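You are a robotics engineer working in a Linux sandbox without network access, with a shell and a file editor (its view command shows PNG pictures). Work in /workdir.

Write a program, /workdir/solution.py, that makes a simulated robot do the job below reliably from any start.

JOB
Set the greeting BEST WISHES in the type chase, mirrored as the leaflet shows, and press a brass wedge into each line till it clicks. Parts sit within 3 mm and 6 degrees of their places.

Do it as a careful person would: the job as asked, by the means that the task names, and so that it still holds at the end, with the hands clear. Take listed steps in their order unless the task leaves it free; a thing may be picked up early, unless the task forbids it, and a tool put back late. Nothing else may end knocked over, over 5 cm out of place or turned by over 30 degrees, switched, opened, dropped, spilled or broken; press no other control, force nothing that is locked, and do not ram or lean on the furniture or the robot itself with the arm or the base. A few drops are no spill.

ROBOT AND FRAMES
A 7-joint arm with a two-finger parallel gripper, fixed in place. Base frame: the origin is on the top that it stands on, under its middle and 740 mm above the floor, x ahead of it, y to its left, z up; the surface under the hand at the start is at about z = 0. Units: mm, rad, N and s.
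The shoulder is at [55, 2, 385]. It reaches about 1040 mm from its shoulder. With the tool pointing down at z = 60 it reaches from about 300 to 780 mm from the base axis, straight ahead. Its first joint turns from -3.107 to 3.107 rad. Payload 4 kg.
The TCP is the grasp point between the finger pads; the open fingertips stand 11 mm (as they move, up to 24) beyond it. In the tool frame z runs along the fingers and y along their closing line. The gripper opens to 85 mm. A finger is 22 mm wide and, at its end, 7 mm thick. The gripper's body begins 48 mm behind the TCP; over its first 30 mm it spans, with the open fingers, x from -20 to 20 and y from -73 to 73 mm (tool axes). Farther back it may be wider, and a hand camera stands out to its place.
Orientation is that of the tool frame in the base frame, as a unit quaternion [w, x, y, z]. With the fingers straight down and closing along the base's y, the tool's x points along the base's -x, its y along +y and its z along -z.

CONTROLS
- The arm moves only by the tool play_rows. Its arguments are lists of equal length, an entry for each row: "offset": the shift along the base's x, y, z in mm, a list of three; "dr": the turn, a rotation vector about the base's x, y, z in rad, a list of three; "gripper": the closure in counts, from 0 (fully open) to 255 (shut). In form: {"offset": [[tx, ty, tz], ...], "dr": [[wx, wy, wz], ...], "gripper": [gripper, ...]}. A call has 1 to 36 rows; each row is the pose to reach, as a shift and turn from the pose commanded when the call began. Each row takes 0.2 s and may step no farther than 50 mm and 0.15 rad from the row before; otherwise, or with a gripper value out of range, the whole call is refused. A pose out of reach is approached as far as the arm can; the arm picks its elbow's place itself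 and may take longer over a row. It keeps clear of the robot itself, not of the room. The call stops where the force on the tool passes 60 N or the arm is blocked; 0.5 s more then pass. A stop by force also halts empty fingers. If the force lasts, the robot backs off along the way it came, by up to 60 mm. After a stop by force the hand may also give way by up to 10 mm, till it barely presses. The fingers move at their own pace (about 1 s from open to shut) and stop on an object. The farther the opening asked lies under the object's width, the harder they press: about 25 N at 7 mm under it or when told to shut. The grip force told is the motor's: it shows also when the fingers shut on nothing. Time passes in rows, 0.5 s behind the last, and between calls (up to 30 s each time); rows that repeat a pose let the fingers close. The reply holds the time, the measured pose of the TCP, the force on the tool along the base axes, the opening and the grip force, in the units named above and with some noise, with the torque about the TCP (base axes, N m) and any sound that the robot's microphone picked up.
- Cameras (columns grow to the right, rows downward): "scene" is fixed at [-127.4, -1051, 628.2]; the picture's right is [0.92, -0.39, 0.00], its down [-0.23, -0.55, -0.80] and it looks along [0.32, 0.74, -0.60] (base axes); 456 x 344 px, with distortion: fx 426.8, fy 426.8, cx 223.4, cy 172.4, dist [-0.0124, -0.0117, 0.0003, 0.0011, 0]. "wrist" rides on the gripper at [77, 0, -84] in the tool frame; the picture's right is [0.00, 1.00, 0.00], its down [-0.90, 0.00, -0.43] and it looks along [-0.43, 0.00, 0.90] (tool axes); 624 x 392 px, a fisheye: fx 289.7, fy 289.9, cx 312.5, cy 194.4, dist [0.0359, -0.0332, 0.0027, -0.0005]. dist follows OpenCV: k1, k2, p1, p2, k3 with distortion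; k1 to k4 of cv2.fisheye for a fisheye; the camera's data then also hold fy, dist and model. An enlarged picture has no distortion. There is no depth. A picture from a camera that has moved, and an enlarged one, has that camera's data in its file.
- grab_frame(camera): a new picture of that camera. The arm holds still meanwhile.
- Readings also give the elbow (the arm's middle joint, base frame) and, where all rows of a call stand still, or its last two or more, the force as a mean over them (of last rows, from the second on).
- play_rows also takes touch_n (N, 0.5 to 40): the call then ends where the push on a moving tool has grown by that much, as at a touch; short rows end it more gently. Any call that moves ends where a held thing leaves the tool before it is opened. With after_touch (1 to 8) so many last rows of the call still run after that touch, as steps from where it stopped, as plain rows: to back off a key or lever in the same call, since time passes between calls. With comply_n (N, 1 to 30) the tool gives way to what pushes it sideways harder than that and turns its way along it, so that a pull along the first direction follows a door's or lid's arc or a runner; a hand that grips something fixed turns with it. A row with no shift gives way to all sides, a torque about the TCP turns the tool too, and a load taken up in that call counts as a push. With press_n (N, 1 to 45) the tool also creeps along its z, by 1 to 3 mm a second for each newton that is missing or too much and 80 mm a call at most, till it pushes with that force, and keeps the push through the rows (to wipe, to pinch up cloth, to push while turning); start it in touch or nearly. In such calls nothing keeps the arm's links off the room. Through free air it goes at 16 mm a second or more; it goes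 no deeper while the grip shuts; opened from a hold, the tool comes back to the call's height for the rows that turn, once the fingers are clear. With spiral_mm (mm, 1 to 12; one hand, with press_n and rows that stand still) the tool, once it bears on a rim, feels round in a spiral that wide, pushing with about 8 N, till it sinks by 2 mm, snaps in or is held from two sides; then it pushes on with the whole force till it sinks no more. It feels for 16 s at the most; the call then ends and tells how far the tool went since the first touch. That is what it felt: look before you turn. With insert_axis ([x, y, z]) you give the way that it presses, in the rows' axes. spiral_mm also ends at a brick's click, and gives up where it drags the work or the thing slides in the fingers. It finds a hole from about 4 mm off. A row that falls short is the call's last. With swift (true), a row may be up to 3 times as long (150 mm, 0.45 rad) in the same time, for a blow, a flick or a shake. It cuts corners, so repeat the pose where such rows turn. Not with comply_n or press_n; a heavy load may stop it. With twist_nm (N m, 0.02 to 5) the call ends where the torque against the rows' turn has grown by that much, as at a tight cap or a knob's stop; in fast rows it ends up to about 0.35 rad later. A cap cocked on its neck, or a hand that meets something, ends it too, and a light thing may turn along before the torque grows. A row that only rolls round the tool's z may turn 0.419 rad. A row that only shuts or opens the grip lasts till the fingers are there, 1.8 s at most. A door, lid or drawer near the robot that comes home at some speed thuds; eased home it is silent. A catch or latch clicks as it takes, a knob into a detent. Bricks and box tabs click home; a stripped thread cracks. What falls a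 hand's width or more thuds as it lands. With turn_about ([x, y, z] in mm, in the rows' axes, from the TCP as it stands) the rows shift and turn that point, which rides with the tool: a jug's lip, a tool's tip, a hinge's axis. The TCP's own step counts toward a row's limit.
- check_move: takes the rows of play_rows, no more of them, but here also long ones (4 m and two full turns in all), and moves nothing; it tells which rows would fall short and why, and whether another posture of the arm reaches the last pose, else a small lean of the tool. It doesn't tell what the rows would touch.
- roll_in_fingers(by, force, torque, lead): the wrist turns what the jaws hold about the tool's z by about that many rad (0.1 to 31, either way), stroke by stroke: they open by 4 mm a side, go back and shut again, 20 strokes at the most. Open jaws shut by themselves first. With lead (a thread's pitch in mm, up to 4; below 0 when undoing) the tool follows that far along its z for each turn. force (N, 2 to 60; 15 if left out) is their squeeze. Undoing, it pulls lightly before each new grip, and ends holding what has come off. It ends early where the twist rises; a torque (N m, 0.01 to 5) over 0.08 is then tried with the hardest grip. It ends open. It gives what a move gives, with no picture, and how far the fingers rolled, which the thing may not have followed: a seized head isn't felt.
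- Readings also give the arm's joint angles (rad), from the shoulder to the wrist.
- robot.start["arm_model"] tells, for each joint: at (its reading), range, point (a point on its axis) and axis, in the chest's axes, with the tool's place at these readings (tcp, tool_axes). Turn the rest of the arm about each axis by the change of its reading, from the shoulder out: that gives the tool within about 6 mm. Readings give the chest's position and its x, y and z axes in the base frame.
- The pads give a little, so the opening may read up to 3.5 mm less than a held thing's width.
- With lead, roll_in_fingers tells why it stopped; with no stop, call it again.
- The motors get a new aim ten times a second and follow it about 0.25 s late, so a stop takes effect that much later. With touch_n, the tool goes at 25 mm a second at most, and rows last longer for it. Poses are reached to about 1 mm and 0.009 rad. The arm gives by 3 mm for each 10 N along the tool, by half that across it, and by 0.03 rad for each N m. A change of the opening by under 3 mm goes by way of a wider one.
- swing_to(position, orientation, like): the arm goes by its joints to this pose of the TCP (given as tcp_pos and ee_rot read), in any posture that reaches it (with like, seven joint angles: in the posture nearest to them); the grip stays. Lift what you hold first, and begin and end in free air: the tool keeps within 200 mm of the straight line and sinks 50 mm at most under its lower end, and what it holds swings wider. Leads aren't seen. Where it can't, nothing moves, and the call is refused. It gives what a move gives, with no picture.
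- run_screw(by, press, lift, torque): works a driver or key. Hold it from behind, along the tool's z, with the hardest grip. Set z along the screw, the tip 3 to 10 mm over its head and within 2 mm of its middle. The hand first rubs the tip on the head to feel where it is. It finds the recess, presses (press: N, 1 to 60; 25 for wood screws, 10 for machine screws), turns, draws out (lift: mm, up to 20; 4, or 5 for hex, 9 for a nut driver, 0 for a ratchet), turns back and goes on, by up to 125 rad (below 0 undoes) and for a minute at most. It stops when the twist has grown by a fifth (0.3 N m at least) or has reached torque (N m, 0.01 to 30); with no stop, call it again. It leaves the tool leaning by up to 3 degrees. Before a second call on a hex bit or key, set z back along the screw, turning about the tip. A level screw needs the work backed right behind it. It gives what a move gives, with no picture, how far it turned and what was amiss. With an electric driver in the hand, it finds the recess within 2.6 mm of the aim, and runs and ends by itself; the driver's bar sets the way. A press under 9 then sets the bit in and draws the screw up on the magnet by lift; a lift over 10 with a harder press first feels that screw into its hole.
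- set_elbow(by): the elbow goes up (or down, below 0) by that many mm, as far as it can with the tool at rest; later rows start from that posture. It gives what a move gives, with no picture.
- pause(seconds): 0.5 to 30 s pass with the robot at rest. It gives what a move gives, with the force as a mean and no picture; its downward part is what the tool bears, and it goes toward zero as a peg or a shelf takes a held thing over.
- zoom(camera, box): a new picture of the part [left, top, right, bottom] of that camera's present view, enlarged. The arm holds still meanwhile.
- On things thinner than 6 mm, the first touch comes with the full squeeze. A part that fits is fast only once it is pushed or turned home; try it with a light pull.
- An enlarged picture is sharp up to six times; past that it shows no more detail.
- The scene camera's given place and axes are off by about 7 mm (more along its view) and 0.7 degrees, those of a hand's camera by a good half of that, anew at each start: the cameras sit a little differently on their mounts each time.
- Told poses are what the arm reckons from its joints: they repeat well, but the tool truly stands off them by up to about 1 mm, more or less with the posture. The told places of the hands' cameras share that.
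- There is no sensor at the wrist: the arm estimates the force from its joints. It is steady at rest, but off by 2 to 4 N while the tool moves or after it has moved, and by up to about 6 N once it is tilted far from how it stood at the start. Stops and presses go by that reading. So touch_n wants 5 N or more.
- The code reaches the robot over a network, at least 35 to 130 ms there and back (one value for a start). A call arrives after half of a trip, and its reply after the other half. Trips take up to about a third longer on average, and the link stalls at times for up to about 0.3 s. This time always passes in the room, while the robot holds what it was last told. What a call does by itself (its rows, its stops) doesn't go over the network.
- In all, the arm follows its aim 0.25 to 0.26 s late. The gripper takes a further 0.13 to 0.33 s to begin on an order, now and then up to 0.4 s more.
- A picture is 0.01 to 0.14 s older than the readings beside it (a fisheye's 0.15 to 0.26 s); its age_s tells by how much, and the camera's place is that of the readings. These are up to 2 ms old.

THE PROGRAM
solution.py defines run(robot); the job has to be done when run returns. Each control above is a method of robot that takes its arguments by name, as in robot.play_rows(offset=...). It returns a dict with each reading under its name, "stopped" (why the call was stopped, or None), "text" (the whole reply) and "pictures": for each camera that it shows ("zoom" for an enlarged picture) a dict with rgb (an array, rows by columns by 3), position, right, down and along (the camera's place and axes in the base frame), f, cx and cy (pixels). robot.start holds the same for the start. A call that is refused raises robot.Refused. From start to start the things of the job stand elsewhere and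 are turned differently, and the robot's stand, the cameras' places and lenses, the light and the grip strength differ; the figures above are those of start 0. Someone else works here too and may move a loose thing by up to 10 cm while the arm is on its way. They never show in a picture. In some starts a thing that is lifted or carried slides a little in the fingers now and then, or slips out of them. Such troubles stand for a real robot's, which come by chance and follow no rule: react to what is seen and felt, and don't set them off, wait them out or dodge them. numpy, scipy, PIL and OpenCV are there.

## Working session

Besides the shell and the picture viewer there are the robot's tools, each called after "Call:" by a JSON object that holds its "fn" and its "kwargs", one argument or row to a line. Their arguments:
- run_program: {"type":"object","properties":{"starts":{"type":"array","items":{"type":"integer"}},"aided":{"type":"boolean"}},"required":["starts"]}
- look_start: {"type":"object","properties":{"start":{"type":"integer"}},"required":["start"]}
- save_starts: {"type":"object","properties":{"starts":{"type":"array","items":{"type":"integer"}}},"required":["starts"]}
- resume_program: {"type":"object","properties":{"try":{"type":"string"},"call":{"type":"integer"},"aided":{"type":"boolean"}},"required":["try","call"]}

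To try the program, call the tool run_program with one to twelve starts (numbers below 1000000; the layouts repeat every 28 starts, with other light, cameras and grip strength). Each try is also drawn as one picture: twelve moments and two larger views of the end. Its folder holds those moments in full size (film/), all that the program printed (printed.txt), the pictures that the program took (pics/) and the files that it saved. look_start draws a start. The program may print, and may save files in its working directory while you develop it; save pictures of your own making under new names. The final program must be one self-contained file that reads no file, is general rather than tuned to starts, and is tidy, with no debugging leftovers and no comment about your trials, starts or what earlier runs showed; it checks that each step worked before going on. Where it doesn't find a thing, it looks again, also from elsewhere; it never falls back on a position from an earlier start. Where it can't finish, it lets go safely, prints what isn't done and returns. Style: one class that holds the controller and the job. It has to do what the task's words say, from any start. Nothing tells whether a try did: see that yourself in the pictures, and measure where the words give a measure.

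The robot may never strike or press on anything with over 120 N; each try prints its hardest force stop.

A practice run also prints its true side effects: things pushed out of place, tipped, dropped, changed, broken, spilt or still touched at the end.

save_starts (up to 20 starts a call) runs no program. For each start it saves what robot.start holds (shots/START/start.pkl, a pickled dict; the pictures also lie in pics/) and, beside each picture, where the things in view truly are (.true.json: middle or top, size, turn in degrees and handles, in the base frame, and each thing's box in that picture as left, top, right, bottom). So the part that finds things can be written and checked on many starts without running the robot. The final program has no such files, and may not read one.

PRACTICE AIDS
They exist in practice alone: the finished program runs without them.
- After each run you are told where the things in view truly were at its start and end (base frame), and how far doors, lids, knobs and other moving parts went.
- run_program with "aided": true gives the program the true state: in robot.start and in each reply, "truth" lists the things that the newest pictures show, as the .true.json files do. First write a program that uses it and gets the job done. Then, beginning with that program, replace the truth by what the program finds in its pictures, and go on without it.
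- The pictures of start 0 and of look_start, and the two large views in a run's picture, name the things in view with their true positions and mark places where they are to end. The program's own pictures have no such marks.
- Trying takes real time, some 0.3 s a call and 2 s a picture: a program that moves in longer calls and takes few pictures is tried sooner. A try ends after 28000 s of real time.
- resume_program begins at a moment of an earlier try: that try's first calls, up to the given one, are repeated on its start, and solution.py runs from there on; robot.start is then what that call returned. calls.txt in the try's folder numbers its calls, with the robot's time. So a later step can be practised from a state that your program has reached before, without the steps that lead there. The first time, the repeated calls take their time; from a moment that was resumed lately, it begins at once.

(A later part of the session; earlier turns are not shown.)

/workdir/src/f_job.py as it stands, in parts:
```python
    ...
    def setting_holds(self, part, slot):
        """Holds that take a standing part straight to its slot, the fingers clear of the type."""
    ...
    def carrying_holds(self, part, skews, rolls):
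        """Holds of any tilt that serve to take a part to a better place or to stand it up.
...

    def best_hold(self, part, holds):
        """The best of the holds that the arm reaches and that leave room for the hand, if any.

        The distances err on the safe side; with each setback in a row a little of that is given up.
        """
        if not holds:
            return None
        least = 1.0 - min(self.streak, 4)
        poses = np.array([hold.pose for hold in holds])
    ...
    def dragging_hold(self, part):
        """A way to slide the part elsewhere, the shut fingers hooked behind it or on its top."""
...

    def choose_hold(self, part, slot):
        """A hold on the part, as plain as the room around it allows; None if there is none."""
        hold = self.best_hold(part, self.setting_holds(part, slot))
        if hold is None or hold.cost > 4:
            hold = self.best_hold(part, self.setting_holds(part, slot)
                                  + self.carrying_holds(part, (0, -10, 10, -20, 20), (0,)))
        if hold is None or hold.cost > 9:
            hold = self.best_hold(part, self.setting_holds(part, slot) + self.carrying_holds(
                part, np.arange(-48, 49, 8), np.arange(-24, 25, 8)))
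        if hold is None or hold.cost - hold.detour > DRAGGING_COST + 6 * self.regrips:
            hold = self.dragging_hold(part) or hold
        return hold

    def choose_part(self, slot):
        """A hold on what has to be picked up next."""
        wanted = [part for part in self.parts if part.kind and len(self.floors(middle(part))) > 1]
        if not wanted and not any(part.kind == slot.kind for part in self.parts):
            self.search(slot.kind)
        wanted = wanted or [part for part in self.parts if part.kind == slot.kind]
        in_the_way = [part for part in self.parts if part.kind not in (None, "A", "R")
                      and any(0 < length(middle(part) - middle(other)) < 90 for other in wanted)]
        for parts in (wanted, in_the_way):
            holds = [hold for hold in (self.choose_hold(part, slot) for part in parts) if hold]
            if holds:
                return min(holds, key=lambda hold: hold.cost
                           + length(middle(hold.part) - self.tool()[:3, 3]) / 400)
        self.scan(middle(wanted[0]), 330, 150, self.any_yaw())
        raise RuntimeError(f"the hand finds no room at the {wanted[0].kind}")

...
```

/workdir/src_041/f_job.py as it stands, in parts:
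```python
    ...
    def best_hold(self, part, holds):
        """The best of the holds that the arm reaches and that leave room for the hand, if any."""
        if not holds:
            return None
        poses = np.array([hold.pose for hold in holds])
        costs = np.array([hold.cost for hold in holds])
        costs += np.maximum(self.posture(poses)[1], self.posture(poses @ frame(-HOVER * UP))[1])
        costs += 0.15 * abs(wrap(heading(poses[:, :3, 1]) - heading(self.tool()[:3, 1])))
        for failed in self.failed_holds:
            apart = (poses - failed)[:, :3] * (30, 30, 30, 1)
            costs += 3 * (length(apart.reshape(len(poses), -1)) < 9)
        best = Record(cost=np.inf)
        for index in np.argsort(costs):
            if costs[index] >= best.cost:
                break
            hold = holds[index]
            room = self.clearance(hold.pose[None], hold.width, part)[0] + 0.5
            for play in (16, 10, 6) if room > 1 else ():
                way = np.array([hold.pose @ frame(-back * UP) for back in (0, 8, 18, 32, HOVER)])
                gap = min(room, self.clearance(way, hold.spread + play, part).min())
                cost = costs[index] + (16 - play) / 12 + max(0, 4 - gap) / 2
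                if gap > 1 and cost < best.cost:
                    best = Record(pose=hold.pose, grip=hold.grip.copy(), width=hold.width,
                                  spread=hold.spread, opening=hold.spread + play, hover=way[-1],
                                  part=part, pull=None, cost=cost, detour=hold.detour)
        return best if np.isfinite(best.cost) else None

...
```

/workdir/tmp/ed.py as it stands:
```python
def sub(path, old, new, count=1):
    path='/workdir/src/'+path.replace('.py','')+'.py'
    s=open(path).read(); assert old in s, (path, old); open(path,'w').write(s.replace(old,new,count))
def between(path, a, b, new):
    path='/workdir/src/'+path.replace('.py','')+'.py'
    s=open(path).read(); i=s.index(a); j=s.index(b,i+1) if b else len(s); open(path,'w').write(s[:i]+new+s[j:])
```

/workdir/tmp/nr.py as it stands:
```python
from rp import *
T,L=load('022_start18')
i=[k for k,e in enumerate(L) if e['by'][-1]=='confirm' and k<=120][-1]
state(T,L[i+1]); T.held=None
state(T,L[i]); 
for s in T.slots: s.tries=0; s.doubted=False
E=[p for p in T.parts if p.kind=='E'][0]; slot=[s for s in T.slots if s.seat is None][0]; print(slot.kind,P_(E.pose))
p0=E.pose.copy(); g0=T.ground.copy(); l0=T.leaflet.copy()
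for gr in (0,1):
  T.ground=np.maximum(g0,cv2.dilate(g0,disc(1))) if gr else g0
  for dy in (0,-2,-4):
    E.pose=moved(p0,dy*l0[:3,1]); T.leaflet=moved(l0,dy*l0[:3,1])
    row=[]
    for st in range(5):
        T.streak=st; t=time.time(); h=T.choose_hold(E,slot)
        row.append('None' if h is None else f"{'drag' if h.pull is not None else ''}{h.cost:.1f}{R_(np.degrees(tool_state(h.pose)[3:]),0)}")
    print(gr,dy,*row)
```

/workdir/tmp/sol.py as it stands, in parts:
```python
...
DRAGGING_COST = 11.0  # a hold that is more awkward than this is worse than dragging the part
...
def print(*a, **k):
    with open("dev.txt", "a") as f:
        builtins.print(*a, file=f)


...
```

```bash
cd /workdir && cp src_041/f_job.py src/f_job.py && python3 - <<'F'
import sys; sys.path.insert(0,'tmp')
from ed import *
sub('f_job','def best_hold(self, part, holds):','def best_hold(self, part, holds, least_gap=1.0):')
sub('f_job','if room > 1 else ()','if room > least_gap else ()')
sub('f_job','if gap > 1 and cost < best.cost','if gap > least_gap and cost < best.cost')
between('f_job','    def choose_hold(','    def choose_part(','''    def choose_hold(self, part, slot):
        """A hold on the part, as plain as the room around it allows; None if there is none.

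        Gaps are reckoned on the safe side; as a last resort, after setbacks, a little is given up.
        """
        holds = plain = self.setting_holds(part, slot)
        hold = self.best_hold(part, plain)
        for limit, skews, rolls in ((4, (0, -10, 10, -20, 20), (0,)),
                                    (9, np.arange(-48, 49, 8), np.arange(-24, 25, 8))):
            if hold is None or hold.cost > limit:
                holds = plain + self.carrying_holds(part, skews, rolls)
                hold = self.best_hold(part, holds)
        if hold is None or hold.cost - hold.detour > DRAGGING_COST + 6 * self.regrips:
            hold = self.dragging_hold(part) or hold
        if hold is None and self.streak > 1:
            hold = self.best_hold(part, holds, least_gap=1.0 - min(self.streak, 3))
        return hold

''')
F
python3 build.py dev tmp/sol.py; (cd tmp; python3 nr.py); python3 build.py final; awk 'length>100' solution.py; cp solution.py tmp/final.py; python3 tmp/unused.py; diff tmp/final_041.py solution.py
```

```text
tmp/sol.py 2210 lines
E [800.6, -135.8, -0.0] yaw -123.7 tilt 0.1
0 0 7.9[46.0, 20.0, -0.0] 7.9[46.0, 20.0, -0.0] 7.9[46.0, 20.0, -0.0] 7.9[46.0, 20.0, -0.0] 7.9[46.0, 20.0, -0.0]
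0 -2 10.3[34.0, 10.0, -8.0] 10.3[34.0, 10.0, -8.0] 10.3[34.0, 10.0, -8.0] 10.3[34.0, 10.0, -8.0] 10.3[34.0, 10.0, -8.0]
0 -4 10.3[34.0, 10.0, -8.0] 10.3[34.0, 10.0, -8.0] 10.3[34.0, 10.0, -8.0] 10.3[34.0, 10.0, -8.0] 10.3[34.0, 10.0, -8.0]
1 0 None None 8.5[-34.0, 10.0, -0.0] 8.4[-34.0, 10.0, -0.0] 8.4[-34.0, 10.0, -0.0]
1 -2 None None 8.5[-34.0, 10.0, -0.0] 8.3[-34.0, 10.0, -0.0] 8.3[-34.0, 10.0, -0.0]
1 -4 None None 8.5[-34.0, 10.0, -0.0] 8.3[-34.0, 10.0, -0.0] 8.3[-34.0, 10.0, -0.0]
/workdir/solution.py 2028 lines
unused method __init__
long __init__ 56
long identify 32
long carrying_holds 36
long set_part 33
unused fn run
1532c1532
<     def best_hold(self, part, holds):
---
>     def best_hold(self, part, holds, least_gap=1.0):
1549c1549
<             for play in (16, 10, 6) if room > 1 else ():
---
>             for play in (16, 10, 6) if room > least_gap else ():
1553c1553
<                 if gap > 1 and cost < best.cost:
---
>                 if gap > least_gap and cost < best.cost:
1603,1610c1603,1613
<         """A hold on the part, as plain as the room around it allows; None if there is none."""
<         hold = self.best_hold(part, self.setting_holds(part, slot))
<         if hold is None or hold.cost > 4:
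<             hold = self.best_hold(part, self.setting_holds(part, slot)
<                                   + self.carrying_holds(part, (0, -10, 10, -20, 20), (0,)))
<         if hold is None or hold.cost > 9:
<             hold = self.best_hold(part, self.setting_holds(part, slot) + self.carrying_holds(
<                 part, np.arange(-48, 49, 8), np.arange(-24, 25, 8)))
---
>         """A hold on the part, as plain as the room around it allows; None if there is none.
> 
>         Gaps are reckoned on the safe side; as a last resort, after setbacks, a little is given up.
>         """
>         holds = plain = self.setting_holds(part, slot)
>         hold = self.best_hold(part, plain)
>         for limit, skews, rolls in ((4, (0, -10, 10, -20, 20), (0,)),
>                                     (9, np.arange(-48, 49, 8), np.arange(-24, 25, 8))):
>             if hold is None or hold.cost > limit:
>                 holds = plain + self.carrying_holds(part, skews, rolls)
>                 hold = self.best_hold(part, holds)
1612a1616,1617
>         if hold is None and self.streak > 1:
>             hold = self.best_hold(part, holds, least_gap=1.0 - min(self.streak, 3))
```

Call:
{"fn": "run_program", "kwargs": {
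  "starts": [214]
}}

```text
start 214: the program ran to its end; ended at 522 s after 397 calls; force stops 0; side effects: none; picture: runs/042_start214/film.png
truly, at the start (base frame, mm): type chase middle [559.0, -122.0, 10.0], turned -46.0 degrees; flower block middle [416.0, -141.0, 12.0], turned -139.0 degrees; letter b block middle [490.0, -177.0, 12.0], turned 66.0 degrees; letter e block middle [313.0, 173.0, 12.0], turned -55.0 degrees; letter s block middle [490.0, -368.0, 12.0], turned -145.0 degrees; letter t block middle [602.0, -30.0, 12.0], turned -82.0 degrees; flower block middle [676.0, -86.0, 12.0], turned 23.0 degrees; letter w block middle [593.0, 36.0, 12.0], turned -179.0 degrees; letter i block middle [743.0, -296.0, 16.0], turned 114.0 degrees; letter s block middle [644.0, -313.0, 16.0], turned 28.0 degrees; letter h block middle [364.0, 237.0, 12.0], turned -156.0 degrees; letter e block middle [800.0, -134.0, 12.0], turned -124.0 degrees; letter s block middle [457.0, 23.0, 16.0], turned 73.0 degrees; brass wedge middle [376.0, -161.0, 11.0], turned -26.0 degrees; brass wedge middle [916.0, -201.0, 11.0], turned -6.0 degrees; greeting leaflet middle [744.0, 93.0, 133.0], turned -45.0 degrees
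truly, at the end (base frame, mm): type chase middle [559.0, -122.0, 10.0], turned -46.0 degrees; flower block middle [548.0, -79.0, 22.0], turned 133.0 degrees; letter b block middle [599.0, -132.0, 22.0], turned -47.0 degrees; letter e block middle [586.0, -119.0, 22.0], turned -47.0 degrees; letter s block middle [553.0, -149.0, 22.0], turned -47.0 degrees; letter t block middle [562.0, -93.0, 22.0], turned -47.0 degrees; flower block middle [613.0, -146.0, 22.0], turned -47.0 degrees; letter w block middle [577.0, -174.0, 22.0], turned -46.0 degrees; letter i block middle [563.0, -159.0, 22.0], turned 133.0 degrees; letter s block middle [575.0, -107.0, 22.0], turned -47.0 degrees; letter h block middle [540.0, -135.0, 22.0], turned -47.0 degrees; letter e block middle [526.0, -120.0, 22.0], turned -47.0 degrees; letter s block middle [515.0, -108.0, 22.0], turned -47.0 degrees; brass wedge middle [536.0, -65.0, 21.0], turned -47.0 degrees; brass wedge middle [503.0, -96.0, 21.0], turned -46.0 degrees; cream type tray middle [398.0, 55.0, 6.0], turned -47.0 degrees
Both lines are set and their wedges have clicked.
```

Call:
{"fn": "run_program", "kwargs": {
  "starts": [224,225,226,227,228,229,230,231,232,233,235,242]
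}}

```text
start 224: the program ran to its end; ended at 507 s after 401 calls; force stops 0; side effects: none; picture: runs/043_start224/film.png
truly, at the start (base frame, mm): type chase middle [98.0, -409.0, 10.0], turned -39.0 degrees; flower block middle [259.0, -43.0, 12.0], turned -56.0 degrees; letter b block middle [337.0, -476.0, 12.0], turned -105.0 degrees; letter e block middle [319.0, -239.0, 16.0], turned 49.0 degrees; letter s block middle [244.0, -361.0, 12.0], turned -59.0 degrees; letter t block middle [318.0, -341.0, 12.0], turned -175.0 degrees; flower block middle [107.0, -599.0, 12.0], turned -45.0 degrees; letter w block middle [310.0, -184.0, 16.0], turned -64.0 degrees; letter i block middle [297.0, -484.0, 12.0], turned 171.0 degrees; letter s block middle [353.0, -428.0, 12.0], turned 155.0 degrees; letter h block middle [455.0, -132.0, 12.0], turned -53.0 degrees; letter e block middle [379.0, -667.0, 16.0], turned -142.0 degrees; letter s block middle [310.0, -404.0, 12.0], turned -169.0 degrees; brass wedge middle [332.0, -110.0, 15.0], turned -76.0 degrees; brass wedge middle [24.0, -618.0, 11.0], turned 4.0 degrees; letter r block middle [243.0, -614.0, 16.0], turned -84.0 degrees
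truly, at the end (base frame, mm): type chase middle [98.0, -409.0, 10.0], turned -39.0 degrees; flower block middle [82.0, -367.0, 22.0], turned 141.0 degrees; letter b block middle [139.0, -414.0, 22.0], turned -39.0 degrees; letter e block middle [125.0, -402.0, 22.0], turned -39.0 degrees; letter s block middle [111.0, -392.0, 22.0], turned -39.0 degrees; letter t block middle [97.0, -380.0, 22.0], turned -39.0 degrees; flower block middle [154.0, -426.0, 22.0], turned -39.0 degrees; letter w block middle [122.0, -458.0, 22.0], turned -39.0 degrees; letter i block middle [106.0, -445.0, 22.0], turned 141.0 degrees; letter s block middle [95.0, -436.0, 22.0], turned -39.0 degrees; letter h block middle [80.0, -424.0, 22.0], turned -39.0 degrees; letter e block middle [65.0, -411.0, 22.0], turned -39.0 degrees; letter s block middle [52.0, -401.0, 22.0], turned -39.0 degrees; brass wedge middle [39.0, -390.0, 21.0], turned 141.0 degrees; brass wedge middle [68.0, -356.0, 21.0], turned -40.0 degrees; cream type tray middle [278.0, -190.0, 6.0], turned -90.0 degrees
Both lines are set and their wedges have clicked.

start 225: the program ran to its end; ended at 514 s after 416 calls; force stops 0; side effects: none; picture: runs/043_start225/film.png
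truly, at the start (base frame, mm): type chase middle [503.0, 210.0, 10.0], turned -48.0 degrees; flower block middle [696.0, 294.0, 16.0], turned 54.0 degrees; letter b block middle [506.0, 47.0, 12.0], turned 51.0 degrees; letter e block middle [660.0, 348.0, 16.0], turned 140.0 degrees; letter s block middle [473.0, 101.0, 12.0], turned -165.0 degrees; letter t block middle [588.0, 372.0, 16.0], turned -53.0 degrees; flower block middle [319.0, 171.0, 12.0], turned -153.0 degrees; letter w block middle [720.0, 350.0, 16.0], turned -142.0 degrees; letter i block middle [432.0, 134.0, 12.0], turned -84.0 degrees; letter s block middle [386.0, -160.0, 12.0], turned 15.0 degrees; letter h block middle [622.0, 106.0, 12.0], turned 49.0 degrees; letter e block middle [278.0, 44.0, 16.0], turned 57.0 degrees; letter s block middle [876.0, 173.0, 12.0], turned 89.0 degrees; brass wedge middle [624.0, 265.0, 15.0], turned -158.0 degrees; brass wedge middle [589.0, 60.0, 11.0], turned 106.0 degrees; large yellow petal layer middle [296.0, -231.0, 12.0], turned -115.0 degrees
truly, at the end (base frame, mm): type chase middle [503.0, 210.0, 10.0], turned -48.0 degrees; flower block middle [555.0, 184.0, 22.0], turned -48.0 degrees; letter b block middle [542.0, 198.0, 22.0], turned -48.0 degrees; letter e block middle [531.0, 212.0, 22.0], turned -48.0 degrees; letter s block middle [519.0, 225.0, 22.0], turned -48.0 degrees; letter t block middle [507.0, 238.0, 22.0], turned -48.0 degrees; flower block middle [493.0, 253.0, 22.0], turned 132.0 degrees; letter w block middle [519.0, 157.0, 22.0], turned -48.0 degrees; letter i block middle [505.0, 173.0, 22.0], turned 132.0 degrees; letter s block middle [496.0, 183.0, 22.0], turned -48.0 degrees; letter h block middle [483.0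, 197.0, 22.0], turned -48.0 degrees; letter e block middle [470.0, 212.0, 22.0], turned -48.0 degrees; letter s block middle [458.0, 225.0, 22.0], turned -48.0 degrees; brass wedge middle [481.0, 267.0, 21.0], turned 132.0 degrees; brass wedge middle [448.0, 237.0, 21.0], turned 132.0 degrees; letter r block middle [396.0, 45.0, 16.0], turned -127.0 degrees
Both lines are set and their wedges have clicked.

start 226: the program ran to its end; ended at 622 s after 518 calls; force stops 0; side effects: none; picture: runs/043_start226/film.png
truly, at the start (base frame, mm): type chase middle [173.0, -420.0, 10.0], turned 28.0 degrees; flower block middle [21.0, -347.0, 12.0], turned 97.0 degrees; letter b block middle [190.0, -756.0, 12.0], turned 46.0 degrees; letter e block middle [345.0, -452.0, 12.0], turned -152.0 degrees; letter s block middle [4.0, -423.0, 12.0], turned -117.0 degrees; letter t block middle [254.0, -245.0, 16.0], turned 79.0 degrees; flower block middle [20.0, -675.0, 12.0], turned -116.0 degrees; letter w block middle [317.0, -386.0, 12.0], turned -88.0 degrees; letter i block middle [478.0, -622.0, 12.0], turned 49.0 degrees; letter s block middle [158.0, -556.0, 16.0], turned -121.0 degrees; letter h block middle [282.0, -135.0, 16.0], turned -107.0 degrees; letter e block middle [69.0, -573.0, 12.0], turned -108.0 degrees; letter s block middle [41.0, -308.0, 12.0], turned -92.0 degrees; brass wedge middle [240.0, -153.0, 15.0], turned 137.0 degrees; brass wedge middle [298.0, -435.0, 11.0], turned 37.0 degrees; letter r block middle [198.0, -588.0, 16.0], turned -82.0 degrees
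truly, at the end (base frame, mm): type chase middle [173.0, -420.0, 10.0], turned 28.0 degrees; flower block middle [211.0, -375.0, 22.0], turned 28.0 degrees; letter b block middle [193.0, -384.0, 22.0], turned 28.0 degrees; letter e block middle [177.0, -392.0, 22.0], turned 28.0 degrees; letter s block middle [197.0, -433.0, 22.0], turned 27.0 degrees; letter t block middle [147.0, -409.0, 22.0], turned 28.0 degrees; flower block middle [128.0, -418.0, 22.0], turned -152.0 degrees; letter w block middle [228.0, -417.0, 22.0], turned 28.0 degrees; letter i block middle [209.0, -426.0, 22.0], turned 27.0 degrees; letter s block middle [162.0, -400.0, 22.0], turned 28.0 degrees; letter h block middle [180.0, -441.0, 22.0], turned 27.0 degrees; letter e block middle [162.0, -451.0, 22.0], turned 27.0 degrees; letter s block middle [147.0, -458.0, 22.0], turned 27.0 degrees; brass wedge middle [133.0, -466.0, 21.0], turned 27.0 degrees; brass wedge middle [112.0, -427.0, 21.0], turned -152.0 degrees; letter r block middle [198.0, -588.0, 16.0], turned -82.0 degrees
Both lines are set and their wedges have clicked.

start 227: the program ran to its end; ended at 531 s after 447 calls; force stops 0; side effects: none; picture: runs/043_start227/film.png
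truly, at the start (base frame, mm): type chase middle [305.0, -484.0, 10.0], turned 177.0 degrees; flower block middle [333.0, -377.0, 12.0], turned 45.0 degrees; letter b block middle [526.0, -727.0, 12.0], turned -84.0 degrees; letter e block middle [540.0, -237.0, 12.0], turned -113.0 degrees; letter s block middle [123.0, -574.0, 12.0], turned 94.0 degrees; letter t block middle [337.0, -248.0, 16.0], turned 124.0 degrees; flower block middle [385.0, -382.0, 12.0], turned 133.0 degrees; letter w block middle [451.0, -123.0, 12.0], turned 133.0 degrees; letter i block middle [128.0, -410.0, 12.0], turned 146.0 degrees; letter s block middle [377.0, -603.0, 16.0], turned 11.0 degrees; letter h block middle [417.0, -224.0, 16.0], turned -166.0 degrees; letter e block middle [89.0, -514.0, 12.0], turned 166.0 degrees; letter s block middle [443.0, -443.0, 12.0], turned 134.0 degrees; brass wedge middle [311.0, -101.0, 11.0], turned 90.0 degrees; brass wedge middle [349.0, -680.0, 15.0], turned -57.0 degrees; cream type tray middle [328.0, -240.0, 6.0], turned -90.0 degrees
truly, at the end (base frame, mm): type chase middle [305.0, -484.0, 10.0], turned 177.0 degrees; flower block middle [342.0, -509.0, 22.0], turned -4.0 degrees; letter b block middle [269.0, -503.0, 22.0], turned 177.0 degrees; letter e block middle [330.0, -462.0, 22.0], turned 177.0 degrees; letter s block middle [304.0, -506.0, 22.0], turned 177.0 degrees; letter t block middle [322.0, -507.0, 22.0], turned 176.0 degrees; flower block middle [249.0, -502.0, 22.0], turned 177.0 degrees; letter w block middle [256.0, -458.0, 22.0], turned 177.0 degrees; letter i block middle [277.0, -459.0, 22.0], turned 177.0 degrees; letter s block middle [347.0, -464.0, 22.0], turned 177.0 degrees; letter h block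 middle [310.0, -461.0, 22.0], turned 177.0 degrees; letter e block middle [287.0, -505.0, 22.0], turned 177.0 degrees; letter s block middle [291.0, -460.0, 22.0], turned 177.0 degrees; brass wedge middle [360.0, -509.0, 21.0], turned 177.0 degrees; brass wedge middle [363.0, -465.0, 21.0], turned -4.0 degrees; letter r block middle [298.0, -638.0, 16.0], turned -82.0 degrees
Both lines are set and their wedges have clicked.

start 228: the program ran to its end; ended at 550 s after 437 calls; force stops 0; side effects: none; picture: runs/043_start228/film.png
truly, at the start (base frame, mm): type chase middle [393.0, -206.0, 10.0], turned -52.0 degrees; flower block middle [369.0, 49.0, 16.0], turned 85.0 degrees; letter b block middle [736.0, -328.0, 12.0], turned -2.0 degrees; letter e block middle [529.0, 26.0, 12.0], turned 80.0 degrees; letter s block middle [546.0, -97.0, 12.0], turned 129.0 degrees; letter t block middle [294.0, -103.0, 12.0], turned -122.0 degrees; flower block middle [917.0, -152.0, 12.0], turned 39.0 degrees; letter w block middle [515.0, -52.0, 12.0], turned -66.0 degrees; letter i block middle [625.0, -82.0, 12.0], turned 13.0 degrees; letter s block middle [428.0, -76.0, 12.0], turned -45.0 degrees; letter h block middle [209.0, 131.0, 12.0], turned 89.0 degrees; letter e block middle [506.0, -126.0, 12.0], turned 173.0 degrees; letter s block middle [454.0, 11.0, 12.0], turned -29.0 degrees; brass wedge middle [473.0, 270.0, 11.0], turned -91.0 degrees; brass wedge middle [573.0, -348.0, 11.0], turned 77.0 degrees; letter a block middle [315.0, 106.0, 16.0], turned -47.0 degrees
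truly, at the end (base frame, mm): type chase middle [393.0, -206.0, 10.0], turned -52.0 degrees; flower block middle [444.0, -235.0, 22.0], turned -52.0 degrees; letter b block middle [432.0, -219.0, 22.0], turned -52.0 degrees; letter e block middle [361.0, -201.0, 22.0], turned -53.0 degrees; letter s block middle [411.0, -192.0, 22.0], turned -52.0 degrees; letter t block middle [399.0, -177.0, 22.0], turned -52.0 degrees; flower block middle [387.0, -161.0, 22.0], turned -52.0 degrees; letter w block middle [406.0, -259.0, 22.0], turned -52.0 degrees; letter i block middle [393.0, -243.0, 22.0], turned -52.0 degrees; letter s block middle [385.0, -232.0, 22.0], turned -52.0 degrees; letter h block middle [373.0, -216.0, 22.0], turned -52.0 degrees; letter e block middle [421.0, -205.0, 22.0], turned -52.0 degrees; letter s block middle [351.0, -187.0, 22.0], turned -53.0 degrees; brass wedge middle [341.0, -174.0, 21.0], turned -52.0 degrees; brass wedge middle [376.0, -147.0, 21.0], turned 128.0 degrees; letter r block middle [626.0, -205.0, 16.0], turned -37.0 degrees
Both lines are set and their wedges have clicked.

start 229: the program ran to its end; ended at 472 s after 391 calls; force stops 0; side effects: none; picture: runs/043_start229/film.png
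truly, at the start (base frame, mm): type chase middle [501.0, -139.0, 10.0], turned 145.0 degrees; flower block middle [487.0, 86.0, 16.0], turned 49.0 degrees; letter b block middle [688.0, -454.0, 12.0], turned -95.0 degrees; letter e block middle [341.0, 112.0, 16.0], turned 130.0 degrees; letter s block middle [620.0, -269.0, 16.0], turned -54.0 degrees; letter t block middle [358.0, -191.0, 12.0], turned 164.0 degrees; flower block middle [671.0, -312.0, 16.0], turned -29.0 degrees; letter w block middle [660.0, -43.0, 12.0], turned -46.0 degrees; letter i block middle [614.0, -108.0, 12.0], turned -79.0 degrees; letter s block middle [711.0, -188.0, 16.0], turned -113.0 degrees; letter h block middle [399.0, 26.0, 16.0], turned 151.0 degrees; letter e block middle [758.0, -209.0, 16.0], turned -85.0 degrees; letter s block middle [409.0, 279.0, 12.0], turned 22.0 degrees; brass wedge middle [490.0, 226.0, 11.0], turned -1.0 degrees; brass wedge middle [539.0, -465.0, 11.0], turned 141.0 degrees; letter r block middle [662.0, -240.0, 16.0], turned -37.0 degrees
truly, at the end (base frame, mm): type chase middle [501.0, -139.0, 10.0], turned 145.0 degrees; flower block middle [444.0, -126.0, 22.0], turned -35.0 degrees; letter b block middle [460.0, -137.0, 22.0], turned 145.0 degrees; letter e block middle [475.0, -148.0, 22.0], turned 145.0 degrees; letter s block middle [502.0, -112.0, 22.0], turned 145.0 degrees; letter t block middle [504.0, -168.0, 22.0], turned 145.0 degrees; flower block middle [520.0, -180.0, 22.0], turned -35.0 degrees; letter w block middle [474.0, -92.0, 22.0], turned 145.0 degrees; letter i block middle [491.0, -103.0, 22.0], turned 145.0 degrees; letter s block middle [489.0, -157.0, 22.0], turned 145.0 degrees; letter h block middle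 [517.0, -123.0, 22.0], turned 145.0 degrees; letter e block middle [534.0, -134.0, 22.0], turned 145.0 degrees; letter s block middle [547.0, -144.0, 22.0], turned 145.0 degrees; brass wedge middle [561.0, -153.0, 21.0], turned 145.0 degrees; brass wedge middle [535.0, -190.0, 21.0], turned 145.0 degrees; cream type tray middle [395.0, 57.0, 6.0], turned -43.0 degrees
Both lines are set and their wedges have clicked.

start 230: the program ran to its end; ended at 470 s after 403 calls; force stops 0; side effects: none; picture: runs/043_start230/film.png
truly, at the start (base frame, mm): type chase middle [449.0, -215.0, 10.0], turned -53.0 degrees; flower block middle [419.0, -348.0, 12.0], turned -77.0 degrees; letter b block middle [562.0, -519.0, 12.0], turned -68.0 degrees; letter e block middle [237.0, -304.0, 12.0], turned 109.0 degrees; letter s block middle [407.0, -446.0, 12.0], turned -60.0 degrees; letter t block middle [303.0, -225.0, 12.0], turned 4.0 degrees; flower block middle [519.0, -115.0, 12.0], turned -105.0 degrees; letter w block middle [342.0, 161.0, 12.0], turned -46.0 degrees; letter i block middle [735.0, -337.0, 16.0], turned 141.0 degrees; letter s block middle [394.0, -296.0, 12.0], turned 169.0 degrees; letter h block middle [337.0, 4.0, 16.0], turned 142.0 degrees; letter e block middle [555.0, -150.0, 12.0], turned 19.0 degrees; letter s block middle [303.0, -331.0, 12.0], turned 10.0 degrees; brass wedge middle [284.0, 36.0, 15.0], turned 133.0 degrees; brass wedge middle [617.0, -237.0, 15.0], turned -7.0 degrees; letter r block middle [556.0, -346.0, 16.0], turned -37.0 degrees
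truly, at the end (base frame, mm): type chase middle [449.0, -215.0, 10.0], turned -53.0 degrees; flower block middle [500.0, -245.0, 22.0], turned -53.0 degrees; letter b block middle [488.0, -229.0, 22.0], turned -53.0 degrees; letter e block middle [417.0, -209.0, 22.0], turned -53.0 degrees; letter s block middle [467.0, -201.0, 22.0], turned -53.0 degrees; letter t block middle [456.0, -186.0, 22.0], turned -53.0 degrees; flower block middle [444.0, -170.0, 22.0], turned -53.0 degrees; letter w block middle [461.0, -268.0, 22.0], turned -53.0 degrees; letter i block middle [449.0, -251.0, 22.0], turned 127.0 degrees; letter s block middle [440.0, -240.0, 22.0], turned -53.0 degrees; letter h block middle [429.0, -225.0, 22.0], turned -53.0 degrees; letter e block middle [477.0, -215.0, 22.0], turned -53.0 degrees; letter s block middle [407.0, -195.0, 22.0], turned -53.0 degrees; brass wedge middle [397.0, -182.0, 21.0], turned 126.0 degrees; brass wedge middle [433.0, -156.0, 21.0], turned -53.0 degrees; cream type tray middle [296.0, -44.0, 6.0], turned -45.0 degrees
Both lines are set and their wedges have clicked.

start 231: the program ran to its end; ended at 474 s after 397 calls; force stops 0; side effects: none; picture: runs/043_start231/film.png
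truly, at the start (base frame, mm): type chase middle [100.0, -446.0, 10.0], turned 18.0 degrees; flower block middle [374.0, -194.0, 16.0], turned -63.0 degrees; letter b block middle [450.0, -707.0, 12.0], turned 137.0 degrees; letter e block middle [319.0, -379.0, 12.0], turned -32.0 degrees; letter s block middle [118.0, -663.0, 12.0], turned 89.0 degrees; letter t block middle [298.0, -119.0, 12.0], turned 1.0 degrees; flower block middle [355.0, -535.0, 12.0], turned 24.0 degrees; letter w block middle [240.0, -492.0, 12.0], turned -167.0 degrees; letter i block middle [299.0, -603.0, 16.0], turned 1.0 degrees; letter s block middle [180.0, -661.0, 16.0], turned -70.0 degrees; letter h block middle [398.0, -71.0, 12.0], turned 72.0 degrees; letter e block middle [281.0, -543.0, 12.0], turned -48.0 degrees; letter s block middle [331.0, -439.0, 12.0], turned -63.0 degrees; brass wedge middle [325.0, -490.0, 11.0], turned -86.0 degrees; brass wedge middle [366.0, -677.0, 15.0], turned 170.0 degrees
truly, at the end (base frame, mm): type chase middle [100.0, -446.0, 10.0], turned 18.0 degrees; flower block middle [144.0, -408.0, 22.0], turned -162.0 degrees; letter b block middle [126.0, -414.0, 22.0], turned 18.0 degrees; letter e block middle [84.0, -475.0, 22.0], turned 19.0 degrees; letter s block middle [121.0, -463.0, 22.0], turned 18.0 degrees; letter t block middle [75.0, -430.0, 22.0], turned 18.0 degrees; flower block middle [56.0, -437.0, 22.0], turned -162.0 degrees; letter w block middle [154.0, -452.0, 22.0], turned 18.0 degrees; letter i block middle [134.0, -458.0, 22.0], turned -162.0 degrees; letter s block middle [68.0, -480.0, 22.0], turned 18.0 degrees; letter h block middle [103.0, -469.0, 22.0], turned 18.0 degrees; letter e block middle [108.0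, -420.0, 22.0], turned 18.0 degrees; letter s block middle [92.0, -425.0, 22.0], turned 18.0 degrees; brass wedge middle [38.0, -443.0, 21.0], turned -162.0 degrees; brass wedge middle [52.0, -485.0, 21.0], turned 18.0 degrees; letter r block middle [248.0, -638.0, 16.0], turned -82.0 degrees
Both lines are set and their wedges have clicked.

start 232: the program ran to its end; ended at 567 s after 460 calls; force stops 0; side effects: none; picture: runs/043_start232/film.png
truly, at the start (base frame, mm): type chase middle [524.0, 170.0, 10.0], turned 46.0 degrees; flower block middle [412.0, 205.0, 12.0], turned 49.0 degrees; letter b block middle [480.0, 15.0, 16.0], turned -130.0 degrees; letter e block middle [407.0, 337.0, 12.0], turned -157.0 degrees; letter s block middle [262.0, 16.0, 16.0], turned -61.0 degrees; letter t block middle [781.0, 260.0, 16.0], turned -41.0 degrees; flower block middle [493.0, -178.0, 12.0], turned 158.0 degrees; letter w block middle [824.0, 438.0, 12.0], turned 12.0 degrees; letter i block middle [294.0, -98.0, 12.0], turned -80.0 degrees; letter s block middle [471.0, 255.0, 12.0], turned -64.0 degrees; letter h block middle [565.0, 31.0, 12.0], turned 72.0 degrees; letter e block middle [348.0, -13.0, 16.0], turned -123.0 degrees; letter s block middle [681.0, 317.0, 16.0], turned -141.0 degrees; brass wedge middle [746.0, 150.0, 11.0], turned -131.0 degrees; brass wedge middle [325.0, 210.0, 11.0], turned 126.0 degrees; greeting leaflet middle [730.0, -37.0, 133.0], turned -135.0 degrees
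truly, at the end (base frame, mm): type chase middle [524.0, 170.0, 10.0], turned 46.0 degrees; flower block middle [546.0, 224.0, 22.0], turned 46.0 degrees; letter b block middle [533.0, 210.0, 22.0], turned 46.0 degrees; letter e block middle [520.0, 197.0, 22.0], turned 46.0 degrees; letter s block middle [512.0, 125.0, 22.0], turned 46.0 degrees; letter t block middle [495.0, 172.0, 22.0], turned 46.0 degrees; flower block middle [481.0, 157.0, 22.0], turned -134.0 degrees; letter w block middle [575.0, 190.0, 22.0], turned 46.0 degrees; letter i block middle [561.0, 175.0, 22.0], turned -134.0 degrees; letter s block middle [508.0, 185.0, 22.0], turned 46.0 degrees; letter h block middle [538.0, 151.0, 22.0], turned 46.0 degrees; letter e block middle [524.0, 137.0, 22.0], turned 46.0 degrees; letter s block middle [551.0, 165.0, 22.0], turned 46.0 degrees; brass wedge middle [500.0, 113.0, 21.0], turned -134.0 degrees; brass wedge middle [468.0, 145.0, 21.0], turned 46.0 degrees; letter r block middle [397.0, 48.0, 16.0], turned -128.0 degrees
Setback: the wedge is not where it was
Both lines are set and their wedges have clicked.

start 233: the program ran to its end; ended at 603 s after 452 calls; force stops 0; side effects: none; picture: runs/043_start233/film.png
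truly, at the start (base frame, mm): type chase middle [380.0, -100.0, 10.0], turned -133.0 degrees; flower block middle [225.0, 247.0, 12.0], turned 60.0 degrees; letter b block middle [476.0, 57.0, 12.0], turned 149.0 degrees; letter e block middle [420.0, 324.0, 12.0], turned -137.0 degrees; letter s block middle [470.0, -374.0, 12.0], turned 70.0 degrees; letter t block middle [450.0, 356.0, 12.0], turned 125.0 degrees; flower block middle [706.0, -89.0, 16.0], turned -96.0 degrees; letter w block middle [339.0, 82.0, 16.0], turned -37.0 degrees; letter i block middle [593.0, -411.0, 12.0], turned 33.0 degrees; letter s block middle [835.0, -34.0, 12.0], turned 137.0 degrees; letter h block middle [437.0, 187.0, 16.0], turned 43.0 degrees; letter e block middle [531.0, 71.0, 12.0], turned -35.0 degrees; letter s block middle [556.0, -14.0, 12.0], turned 86.0 degrees; brass wedge middle [244.0, -45.0, 11.0], turned 91.0 degrees; brass wedge middle [495.0, -309.0, 11.0], turned -70.0 degrees; letter a block middle [280.0, 141.0, 16.0], turned -47.0 degrees
truly, at the end (base frame, mm): type chase middle [380.0, -100.0, 10.0], turned -133.0 degrees; flower block middle [359.0, -155.0, 22.0], turned 47.0 degrees; letter b block middle [373.0, -140.0, 22.0], turned -133.0 degrees; letter e block middle [380.0, -67.0, 22.0], turned -133.0 degrees; letter s block middle [353.0, -96.0, 22.0], turned -133.0 degrees; letter t block middle [409.0, -102.0, 22.0], turned -133.0 degrees; flower block middle [422.0, -86.0, 22.0], turned 47.0 degrees; letter w block middle [330.0, -121.0, 22.0], turned -133.0 degrees; letter i block middle [343.0, -106.0, 22.0], turned -133.0 degrees; letter s block middle [391.0, -54.0, 22.0], turned -133.0 degrees; letter h block middle [366.0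, -82.0, 22.0], turned -133.0 degrees; letter e block middle [385.0, -127.0, 22.0], turned -133.0 degrees; letter s block middle [396.0, -115.0, 22.0], turned -133.0 degrees; brass wedge middle [402.0, -43.0, 21.0], turned 48.0 degrees; brass wedge middle [435.0, -73.0, 21.0], turned 48.0 degrees; letter r block middle [591.0, -170.0, 16.0], turned -37.0 degrees
Setback: the S is not where it was
Both lines are set and their wedges have clicked.

start 235: the program ran to its end; ended at 1045 s after 709 calls; force stops 0; side effects: none; picture: runs/043_start235/film.png
truly, at the start (base frame, mm): type chase middle [227.0, -466.0, 10.0], turned -82.0 degrees; flower block middle [225.0, -177.0, 16.0], turned 29.0 degrees; letter b block middle [109.0, -752.0, 16.0], turned 31.0 degrees; letter e block middle [79.0, -440.0, 12.0], turned 129.0 degrees; letter s block middle [241.0, -663.0, 16.0], turned 138.0 degrees; letter t block middle [345.0, -187.0, 12.0], turned -140.0 degrees; flower block middle [124.0, -479.0, 12.0], turned -50.0 degrees; letter w block middle [225.0, -312.0, 16.0], turned 117.0 degrees; letter i block middle [26.0, -674.0, 16.0], turned 13.0 degrees; letter s block middle [-5.0, -478.0, 12.0], turned 18.0 degrees; letter h block middle [251.0, -92.0, 12.0], turned 141.0 degrees; letter e block middle [432.0, -717.0, 12.0], turned 43.0 degrees; letter s block middle [121.0, -431.0, 12.0], turned 17.0 degrees; brass wedge middle [142.0, -242.0, 15.0], turned -118.0 degrees; brass wedge middle [-37.0, -424.0, 11.0], turned 153.0 degrees; letter r block middle [100.0, -666.0, 16.0], turned -78.0 degrees
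truly, at the end (base frame, mm): type chase middle [227.0, -466.0, 10.0], turned -82.0 degrees; flower block middle [244.0, -425.0, 22.0], turned 98.0 degrees; letter b block middle [254.0, -498.0, 22.0], turned -82.0 degrees; letter e block middle [252.0, -480.0, 22.0], turned -82.0 degrees; letter s block middle [200.0, -429.0, 22.0], turned -82.0 degrees; letter t block middle [247.0, -445.0, 22.0], turned -82.0 degrees; flower block middle [257.0, -517.0, 22.0], turned -82.0 degrees; letter w block middle [212.0, -519.0, 22.0], turned -82.0 degrees; letter i block middle [209.0, -498.0, 22.0], turned 98.0 degrees; letter s block middle [207.0, -484.0, 22.0], turned -82.0 degrees; letter h block middle [205.0, -465.0, 22.0], turned -82.0 degrees; letter e block middle [202.0, -445.0, 22.0], turned -82.0 degrees; letter s block middle [250.0, -463.0, 22.0], turned -82.0 degrees; brass wedge middle [198.0, -413.0, 21.0], turned 98.0 degrees; brass wedge middle [242.0, -407.0, 21.0], turned 98.0 degrees; greeting leaflet middle [435.0, -454.0, 133.0], turned -93.0 degrees
Setback: the fingers did not get hold of the T
Setback: the T is not where it was
Setback: the E is not where it was
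Setback: the E is not where it was
Both lines are set and their wedges have clicked.

start 242: the program ran to its end; ended at 546 s after 427 calls; force stops 0; side effects: none; picture: runs/043_start242/film.png
truly, at the start (base frame, mm): type chase middle [559.0, -122.0, 10.0], turned -46.0 degrees; flower block middle [416.0, -141.0, 12.0], turned -139.0 degrees; letter b block middle [490.0, -177.0, 12.0], turned 66.0 degrees; letter e block middle [313.0, 173.0, 12.0], turned -55.0 degrees; letter s block middle [490.0, -368.0, 12.0], turned -145.0 degrees; letter t block middle [602.0, -30.0, 12.0], turned -82.0 degrees; flower block middle [676.0, -86.0, 12.0], turned 23.0 degrees; letter w block middle [593.0, 36.0, 12.0], turned -179.0 degrees; letter i block middle [743.0, -296.0, 16.0], turned 114.0 degrees; letter s block middle [644.0, -313.0, 16.0], turned 28.0 degrees; letter h block middle [364.0, 237.0, 12.0], turned -156.0 degrees; letter e block middle [800.0, -134.0, 12.0], turned -124.0 degrees; letter s block middle [457.0, 23.0, 16.0], turned 73.0 degrees; brass wedge middle [376.0, -161.0, 11.0], turned -26.0 degrees; brass wedge middle [916.0, -201.0, 11.0], turned -6.0 degrees; letter r block middle [662.0, -240.0, 16.0], turned -37.0 degrees
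truly, at the end (base frame, mm): type chase middle [559.0, -122.0, 10.0], turned -46.0 degrees; flower block middle [549.0, -78.0, 22.0], turned 134.0 degrees; letter b block middle [599.0, -132.0, 22.0], turned -46.0 degrees; letter e block middle [587.0, -118.0, 22.0], turned -46.0 degrees; letter s block middle [553.0, -148.0, 22.0], turned -46.0 degrees; letter t block middle [563.0, -93.0, 22.0], turned -46.0 degrees; flower block middle [613.0, -146.0, 22.0], turned -46.0 degrees; letter w block middle [577.0, -174.0, 22.0], turned -46.0 degrees; letter i block middle [563.0, -159.0, 22.0], turned 134.0 degrees; letter s block middle [575.0, -106.0, 22.0], turned -46.0 degrees; letter h block middle [540.0, -135.0, 22.0], turned -46.0 degrees; letter e block middle [526.0, -120.0, 22.0], turned -46.0 degrees; letter s block middle [515.0, -108.0, 22.0], turned -46.0 degrees; brass wedge middle [536.0, -65.0, 21.0], turned -46.0 degrees; brass wedge middle [503.0, -96.0, 21.0], turned -47.0 degrees; cream type tray middle [398.0, 55.0, 6.0], turned -47.0 degrees
Setback: the hand finds no room at the E
Setback: the hand finds no room at the E
Both lines are set and their wedges have clicked.
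```

```bash
cd /workdir && cmp solution.py runs/043_start235/solution.py && cp solution.py tmp/final_043.py; cat > tmp/meas.py <<'F'
import numpy as np
K="flower B E S T flower W I S H E S wedge wedge".split()
D={224:"98 -409 -39|82 -367 141,139 -414 -39,125 -402 -39,111 -392 -39,97 -380 -39,154 -426 -39,122 -458 -39,106 -445 141,95 -436 -39,80 -424 -39,65 -411 -39,52 -401 -39,39 -390 141,68 -356 -40",
225:"503 210 -48|555 184 -48,542 198 -48,531 212 -48,519 225 -48,507 238 -48,493 253 132,519 157 -48,505 173 132,496 183 -48,483 197 -48,470 212 -48,458 225 -48,481 267 132,448 237 132",
226:"173 -420 28|211 -375 28,193 -384 28,177 -392 28,197 -433 27,147 -409 28,128 -418 -152,228 -417 28,209 -426 27,162 -400 28,180 -441 27,162 -451 27,147 -458 27,133 -466 27,112 -427 -152",
227:"305 -484 177|342 -509 -4,269 -503 177,330 -462 177,304 -506 177,322 -507 176,249 -502 177,256 -458 177,277 -459 177,347 -464 177,310 -461 177,287 -505 177,291 -460 177,360 -509 177,363 -465 -4",
228:"393 -206 -52|444 -235 -52,432 -219 -52,361 -201 -53,411 -192 -52,399 -177 -52,387 -161 -52,406 -259 -52,393 -243 -52,385 -232 -52,373 -216 -52,421 -205 -52,351 -187 -53,341 -174 -52,376 -147 128",
229:"501 -139 145|444 -126 -35,460 -137 145,475 -148 145,502 -112 145,504 -168 145,520 -180 -35,474 -92 145,491 -103 145,489 -157 145,517 -123 145,534 -134 145,547 -144 145,561 -153 145,535 -190 145",
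230:"449 -215 -53|500 -245 -53,488 -229 -53,417 -209 -53,467 -201 -53,456 -186 -53,444 -170 -53,461 -268 -53,449 -251 127,440 -240 -53,429 -225 -53,477 -215 -53,407 -195 -53,397 -182 126,433 -156 -53",
231:"100 -446 18|144 -408 -162,126 -414 18,84 -475 19,121 -463 18,75 -430 18,56 -437 -162,154 -452 18,134 -458 -162,68 -480 18,103 -469 18,108 -420 18,92 -425 18,38 -443 -162,52 -485 18",
232:"524 170 46|546 224 46,533 210 46,520 197 46,512 125 46,495 172 46,481 157 -134,575 190 46,561 175 -134,508 185 46,538 151 46,524 137 46,551 165 46,500 113 -134,468 145 46",
233:"380 -100 -133|359 -155 47,373 -140 -133,380 -67 -133,353 -96 -133,409 -102 -133,422 -86 47,330 -121 -133,343 -106 -133,391 -54 -133,366 -82 -133,385 -127 -133,396 -115 -133,402 -43 48,435 -73 48",
235:"227 -466 -82|244 -425 98,254 -498 -82,252 -480 -82,200 -429 -82,247 -445 -82,257 -517 -82,212 -519 -82,209 -498 98,207 -484 -82,205 -465 -82,202 -445 -82,250 -463 -82,198 -413 98,242 -407 98",
242:"559 -122 -46|549 -78 134,599 -132 -46,587 -118 -46,553 -148 -46,563 -93 -46,613 -146 -46,577 -174 -46,563 -159 134,575 -106 -46,540 -135 -46,526 -120 -46,515 -108 -46,536 -65 -46,503 -96 -47"}
W={"flower":20,"B":19,"E":17.5,"S":16,"T":20.5,"W":29,"I":12,"H":22.5,"wedge":14}
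slots=[]
for y,ks in ((22.4,"flower B E S T flower wedge".split()),(-22.4,"W I S H E S wedge".split())):
    e=64.2
    for k in ks: slots.append((k,e-W[k]/2,y)); e-=W[k]
for s,t in D.items():
    c,r=t.split('|'); cx,cy,ca=map(float,c.split()); a=np.radians(ca); used=set(); dm=am=0
    for k,p in zip(K,r.split(',')):
        x,y,b=map(float,p.split()); u=np.cos(a)*(x-cx)+np.sin(a)*(y-cy); v=-np.sin(a)*(x-cx)+np.cos(a)*(y-cy)
        d,i=min((np.hypot(u-sx,v-sy),i) for i,(kk,sx,sy) in enumerate(slots) if kk==k); used.add(i)
        per=180 if k in('flower','I','wedge') else 360
        dm=max(dm,d); am=max(am,abs((b-ca+per/2)%per-per/2))
    print(s,'slots filled',len(used),'worst mm',round(dm,1),'worst deg',am)
F
python3 tmp/meas.py; awk '$3!="s" || $4!="play_rows"' runs/043_start235/calls.txt | awk '$2>150' | tr '\n' ';' | sed 's/ s zoom/z/g; s/ s swing_to/S/g; s/ s set_elbow/E/g' | cut -c1-2600
```

```text
224 slots filled 14 worst mm 2.0 worst deg 1.0
225 slots filled 14 worst mm 1.5 worst deg 0
226 slots filled 14 worst mm 1.3 worst deg 1.0
227 slots filled 14 worst mm 1.7 worst deg 1.0
228 slots filled 14 worst mm 1.8 worst deg 1.0
229 slots filled 14 worst mm 1.5 worst deg 0
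230 slots filled 14 worst mm 2.0 worst deg 1.0
231 slots filled 14 worst mm 2.3 worst deg 1.0
232 slots filled 14 worst mm 1.9 worst deg 0
233 slots filled 14 worst mm 1.6 worst deg 1.0
235 slots filled 14 worst mm 1.3 worst deg 0
242 slots filled 14 worst mm 1.8 worst deg 1.0
132 154.0z;137 163.0E;139 168.2z;140 168.4z;147 177.7z;150 183.2z;155 193.2E;157 197.3z;158 197.5z;166 207.8z;169 212.2z;177 227.1z;180 230.8z;181 231.3z;182 231.6z;183 232.0z;186 239.1z;191 246.6z;193 249.4z;194 249.6z;201 260.6z;207 270.3S;208 271.7S;209 273.2S;210 274.6S;211 276.0S;212 277.4S;213 278.7S;214 280.1S;215 281.7S;216 283.2S;217 284.8S;218 286.3S;219 287.9S;220 289.5S;221 291.1S;222 292.7S;223 294.2S;224 295.8S;225 297.4S;227 300.6z;228 300.8z;238 312.5z;241 316.2z;246 323.7z;248 327.0z;249 327.2z;256 337.6z;262 348.3z;263 348.5z;271 358.2z;274 361.4z;277 366.1z;283 376.5z;284 376.7z;293 385.9z;296 389.1z;301 396.5z;303 398.8z;304 399.0z;311 410.5z;316 419.7E;319 426.8z;320 427.0z;328 437.1z;331 442.0z;337 452.8z;338 453.0z;348 465.4z;351 470.7z;357 481.9z;358 482.0z;368 493.9z;371 499.4z;376 506.4z;378 509.6S;379 511.1S;380 512.7S;381 514.3S;382 515.9S;383 517.4S;384 518.9S;385 520.4S;386 522.0S;387 523.5S;389 530.7z;390 530.9z;396 539.5E;399 549.8z;404 559.1E;407 567.6z;408 567.8z;416 577.8z;418 592.1E;420 596.0z;429 626.0z;430 626.4z;431 626.7z;432 626.9z;433 627.1z;436 643.8z;445 676.6z;446 677.0z;447 677.3z;448 677.5z;449 677.9z;450 678.0z;451 678.3z;454 695.6z;463 720.7z;464 721.1z;465 721.4z;466 721.5z;467 721.8z;468 722.1z;471 732.2z;474 737.8z;475 738.1z;476 738.4z;477 738.6z;478 739.0z;481 749.7z;490 773.9z;491 774.2z;492 774.9z;493 775.2z;494 775.3z;495 775.6z;498 782.7z;501 788.3z;502 788.7z;503 789.0z;504 789.4z;505 789.7z;508 796.8z;517 818.6z;518 819.0z;519 819.6z;520 819.9z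;521 820.1z;522 820.4z;524 822.3z;525 822.7z;527 827.8z;528 828.2z;529 828.4z;530 830.4z;531 830.6z;532 830.8z;534 833.9z;535 834.2z;536 834.5z;537 834.7z;539 837.4z;540 837.7z;542 840.0z;543 840.4z;544 840.6z;545 840.8z;547 843.4z;548 843.7z;549 844.2z;550 845.3z;551 845.6z;552 845.8z;553 846.0z;554 846.3z;555 846.7z;556 846.9z;557 847.1z;558 847.3z;559 847.6z;561 850.0z;562 850.3z;563 850.6z;564 850.8z;565 851.0z;566 851.2z;568 853.9z;569 854.2z;570 854.5z;571 854.7z;572 854.9z;574 859.0z;575 859.3z;576 859.7z;577 859.9z;578 860.1z;579 860.3z;581 863.0z;582 863.3z;583 863.5z;584 863.7z;586 866.6z;587 867.0z;588 867.2z;589 867.4z;591 870.1z;592 870.5z;593 870.7z;594 870.9z;595 871.6z;596 871.8z;597 872.1z;600 877.0z;605 884.3z;607 888.2z;608 888.4z;615 898.1z;620 905.6z;623 913.5z;624 913.7z;629 922.8E;632 931.0z;638 941.6S;639 943.1S;640 944.7S;641 946.2S;642 947.8S;643 949.3S;644 950.8S;645 952.3S;646 953.9S;647 955.6S;648 957.2S;650 960.8z;651 960.9z;660 971.5z;663 977.7z;669 989.8z;670 990.0z;680 1001.8z;683 1005.8z;686 1010.1z;689 1016.9z;695 1029.1z
```

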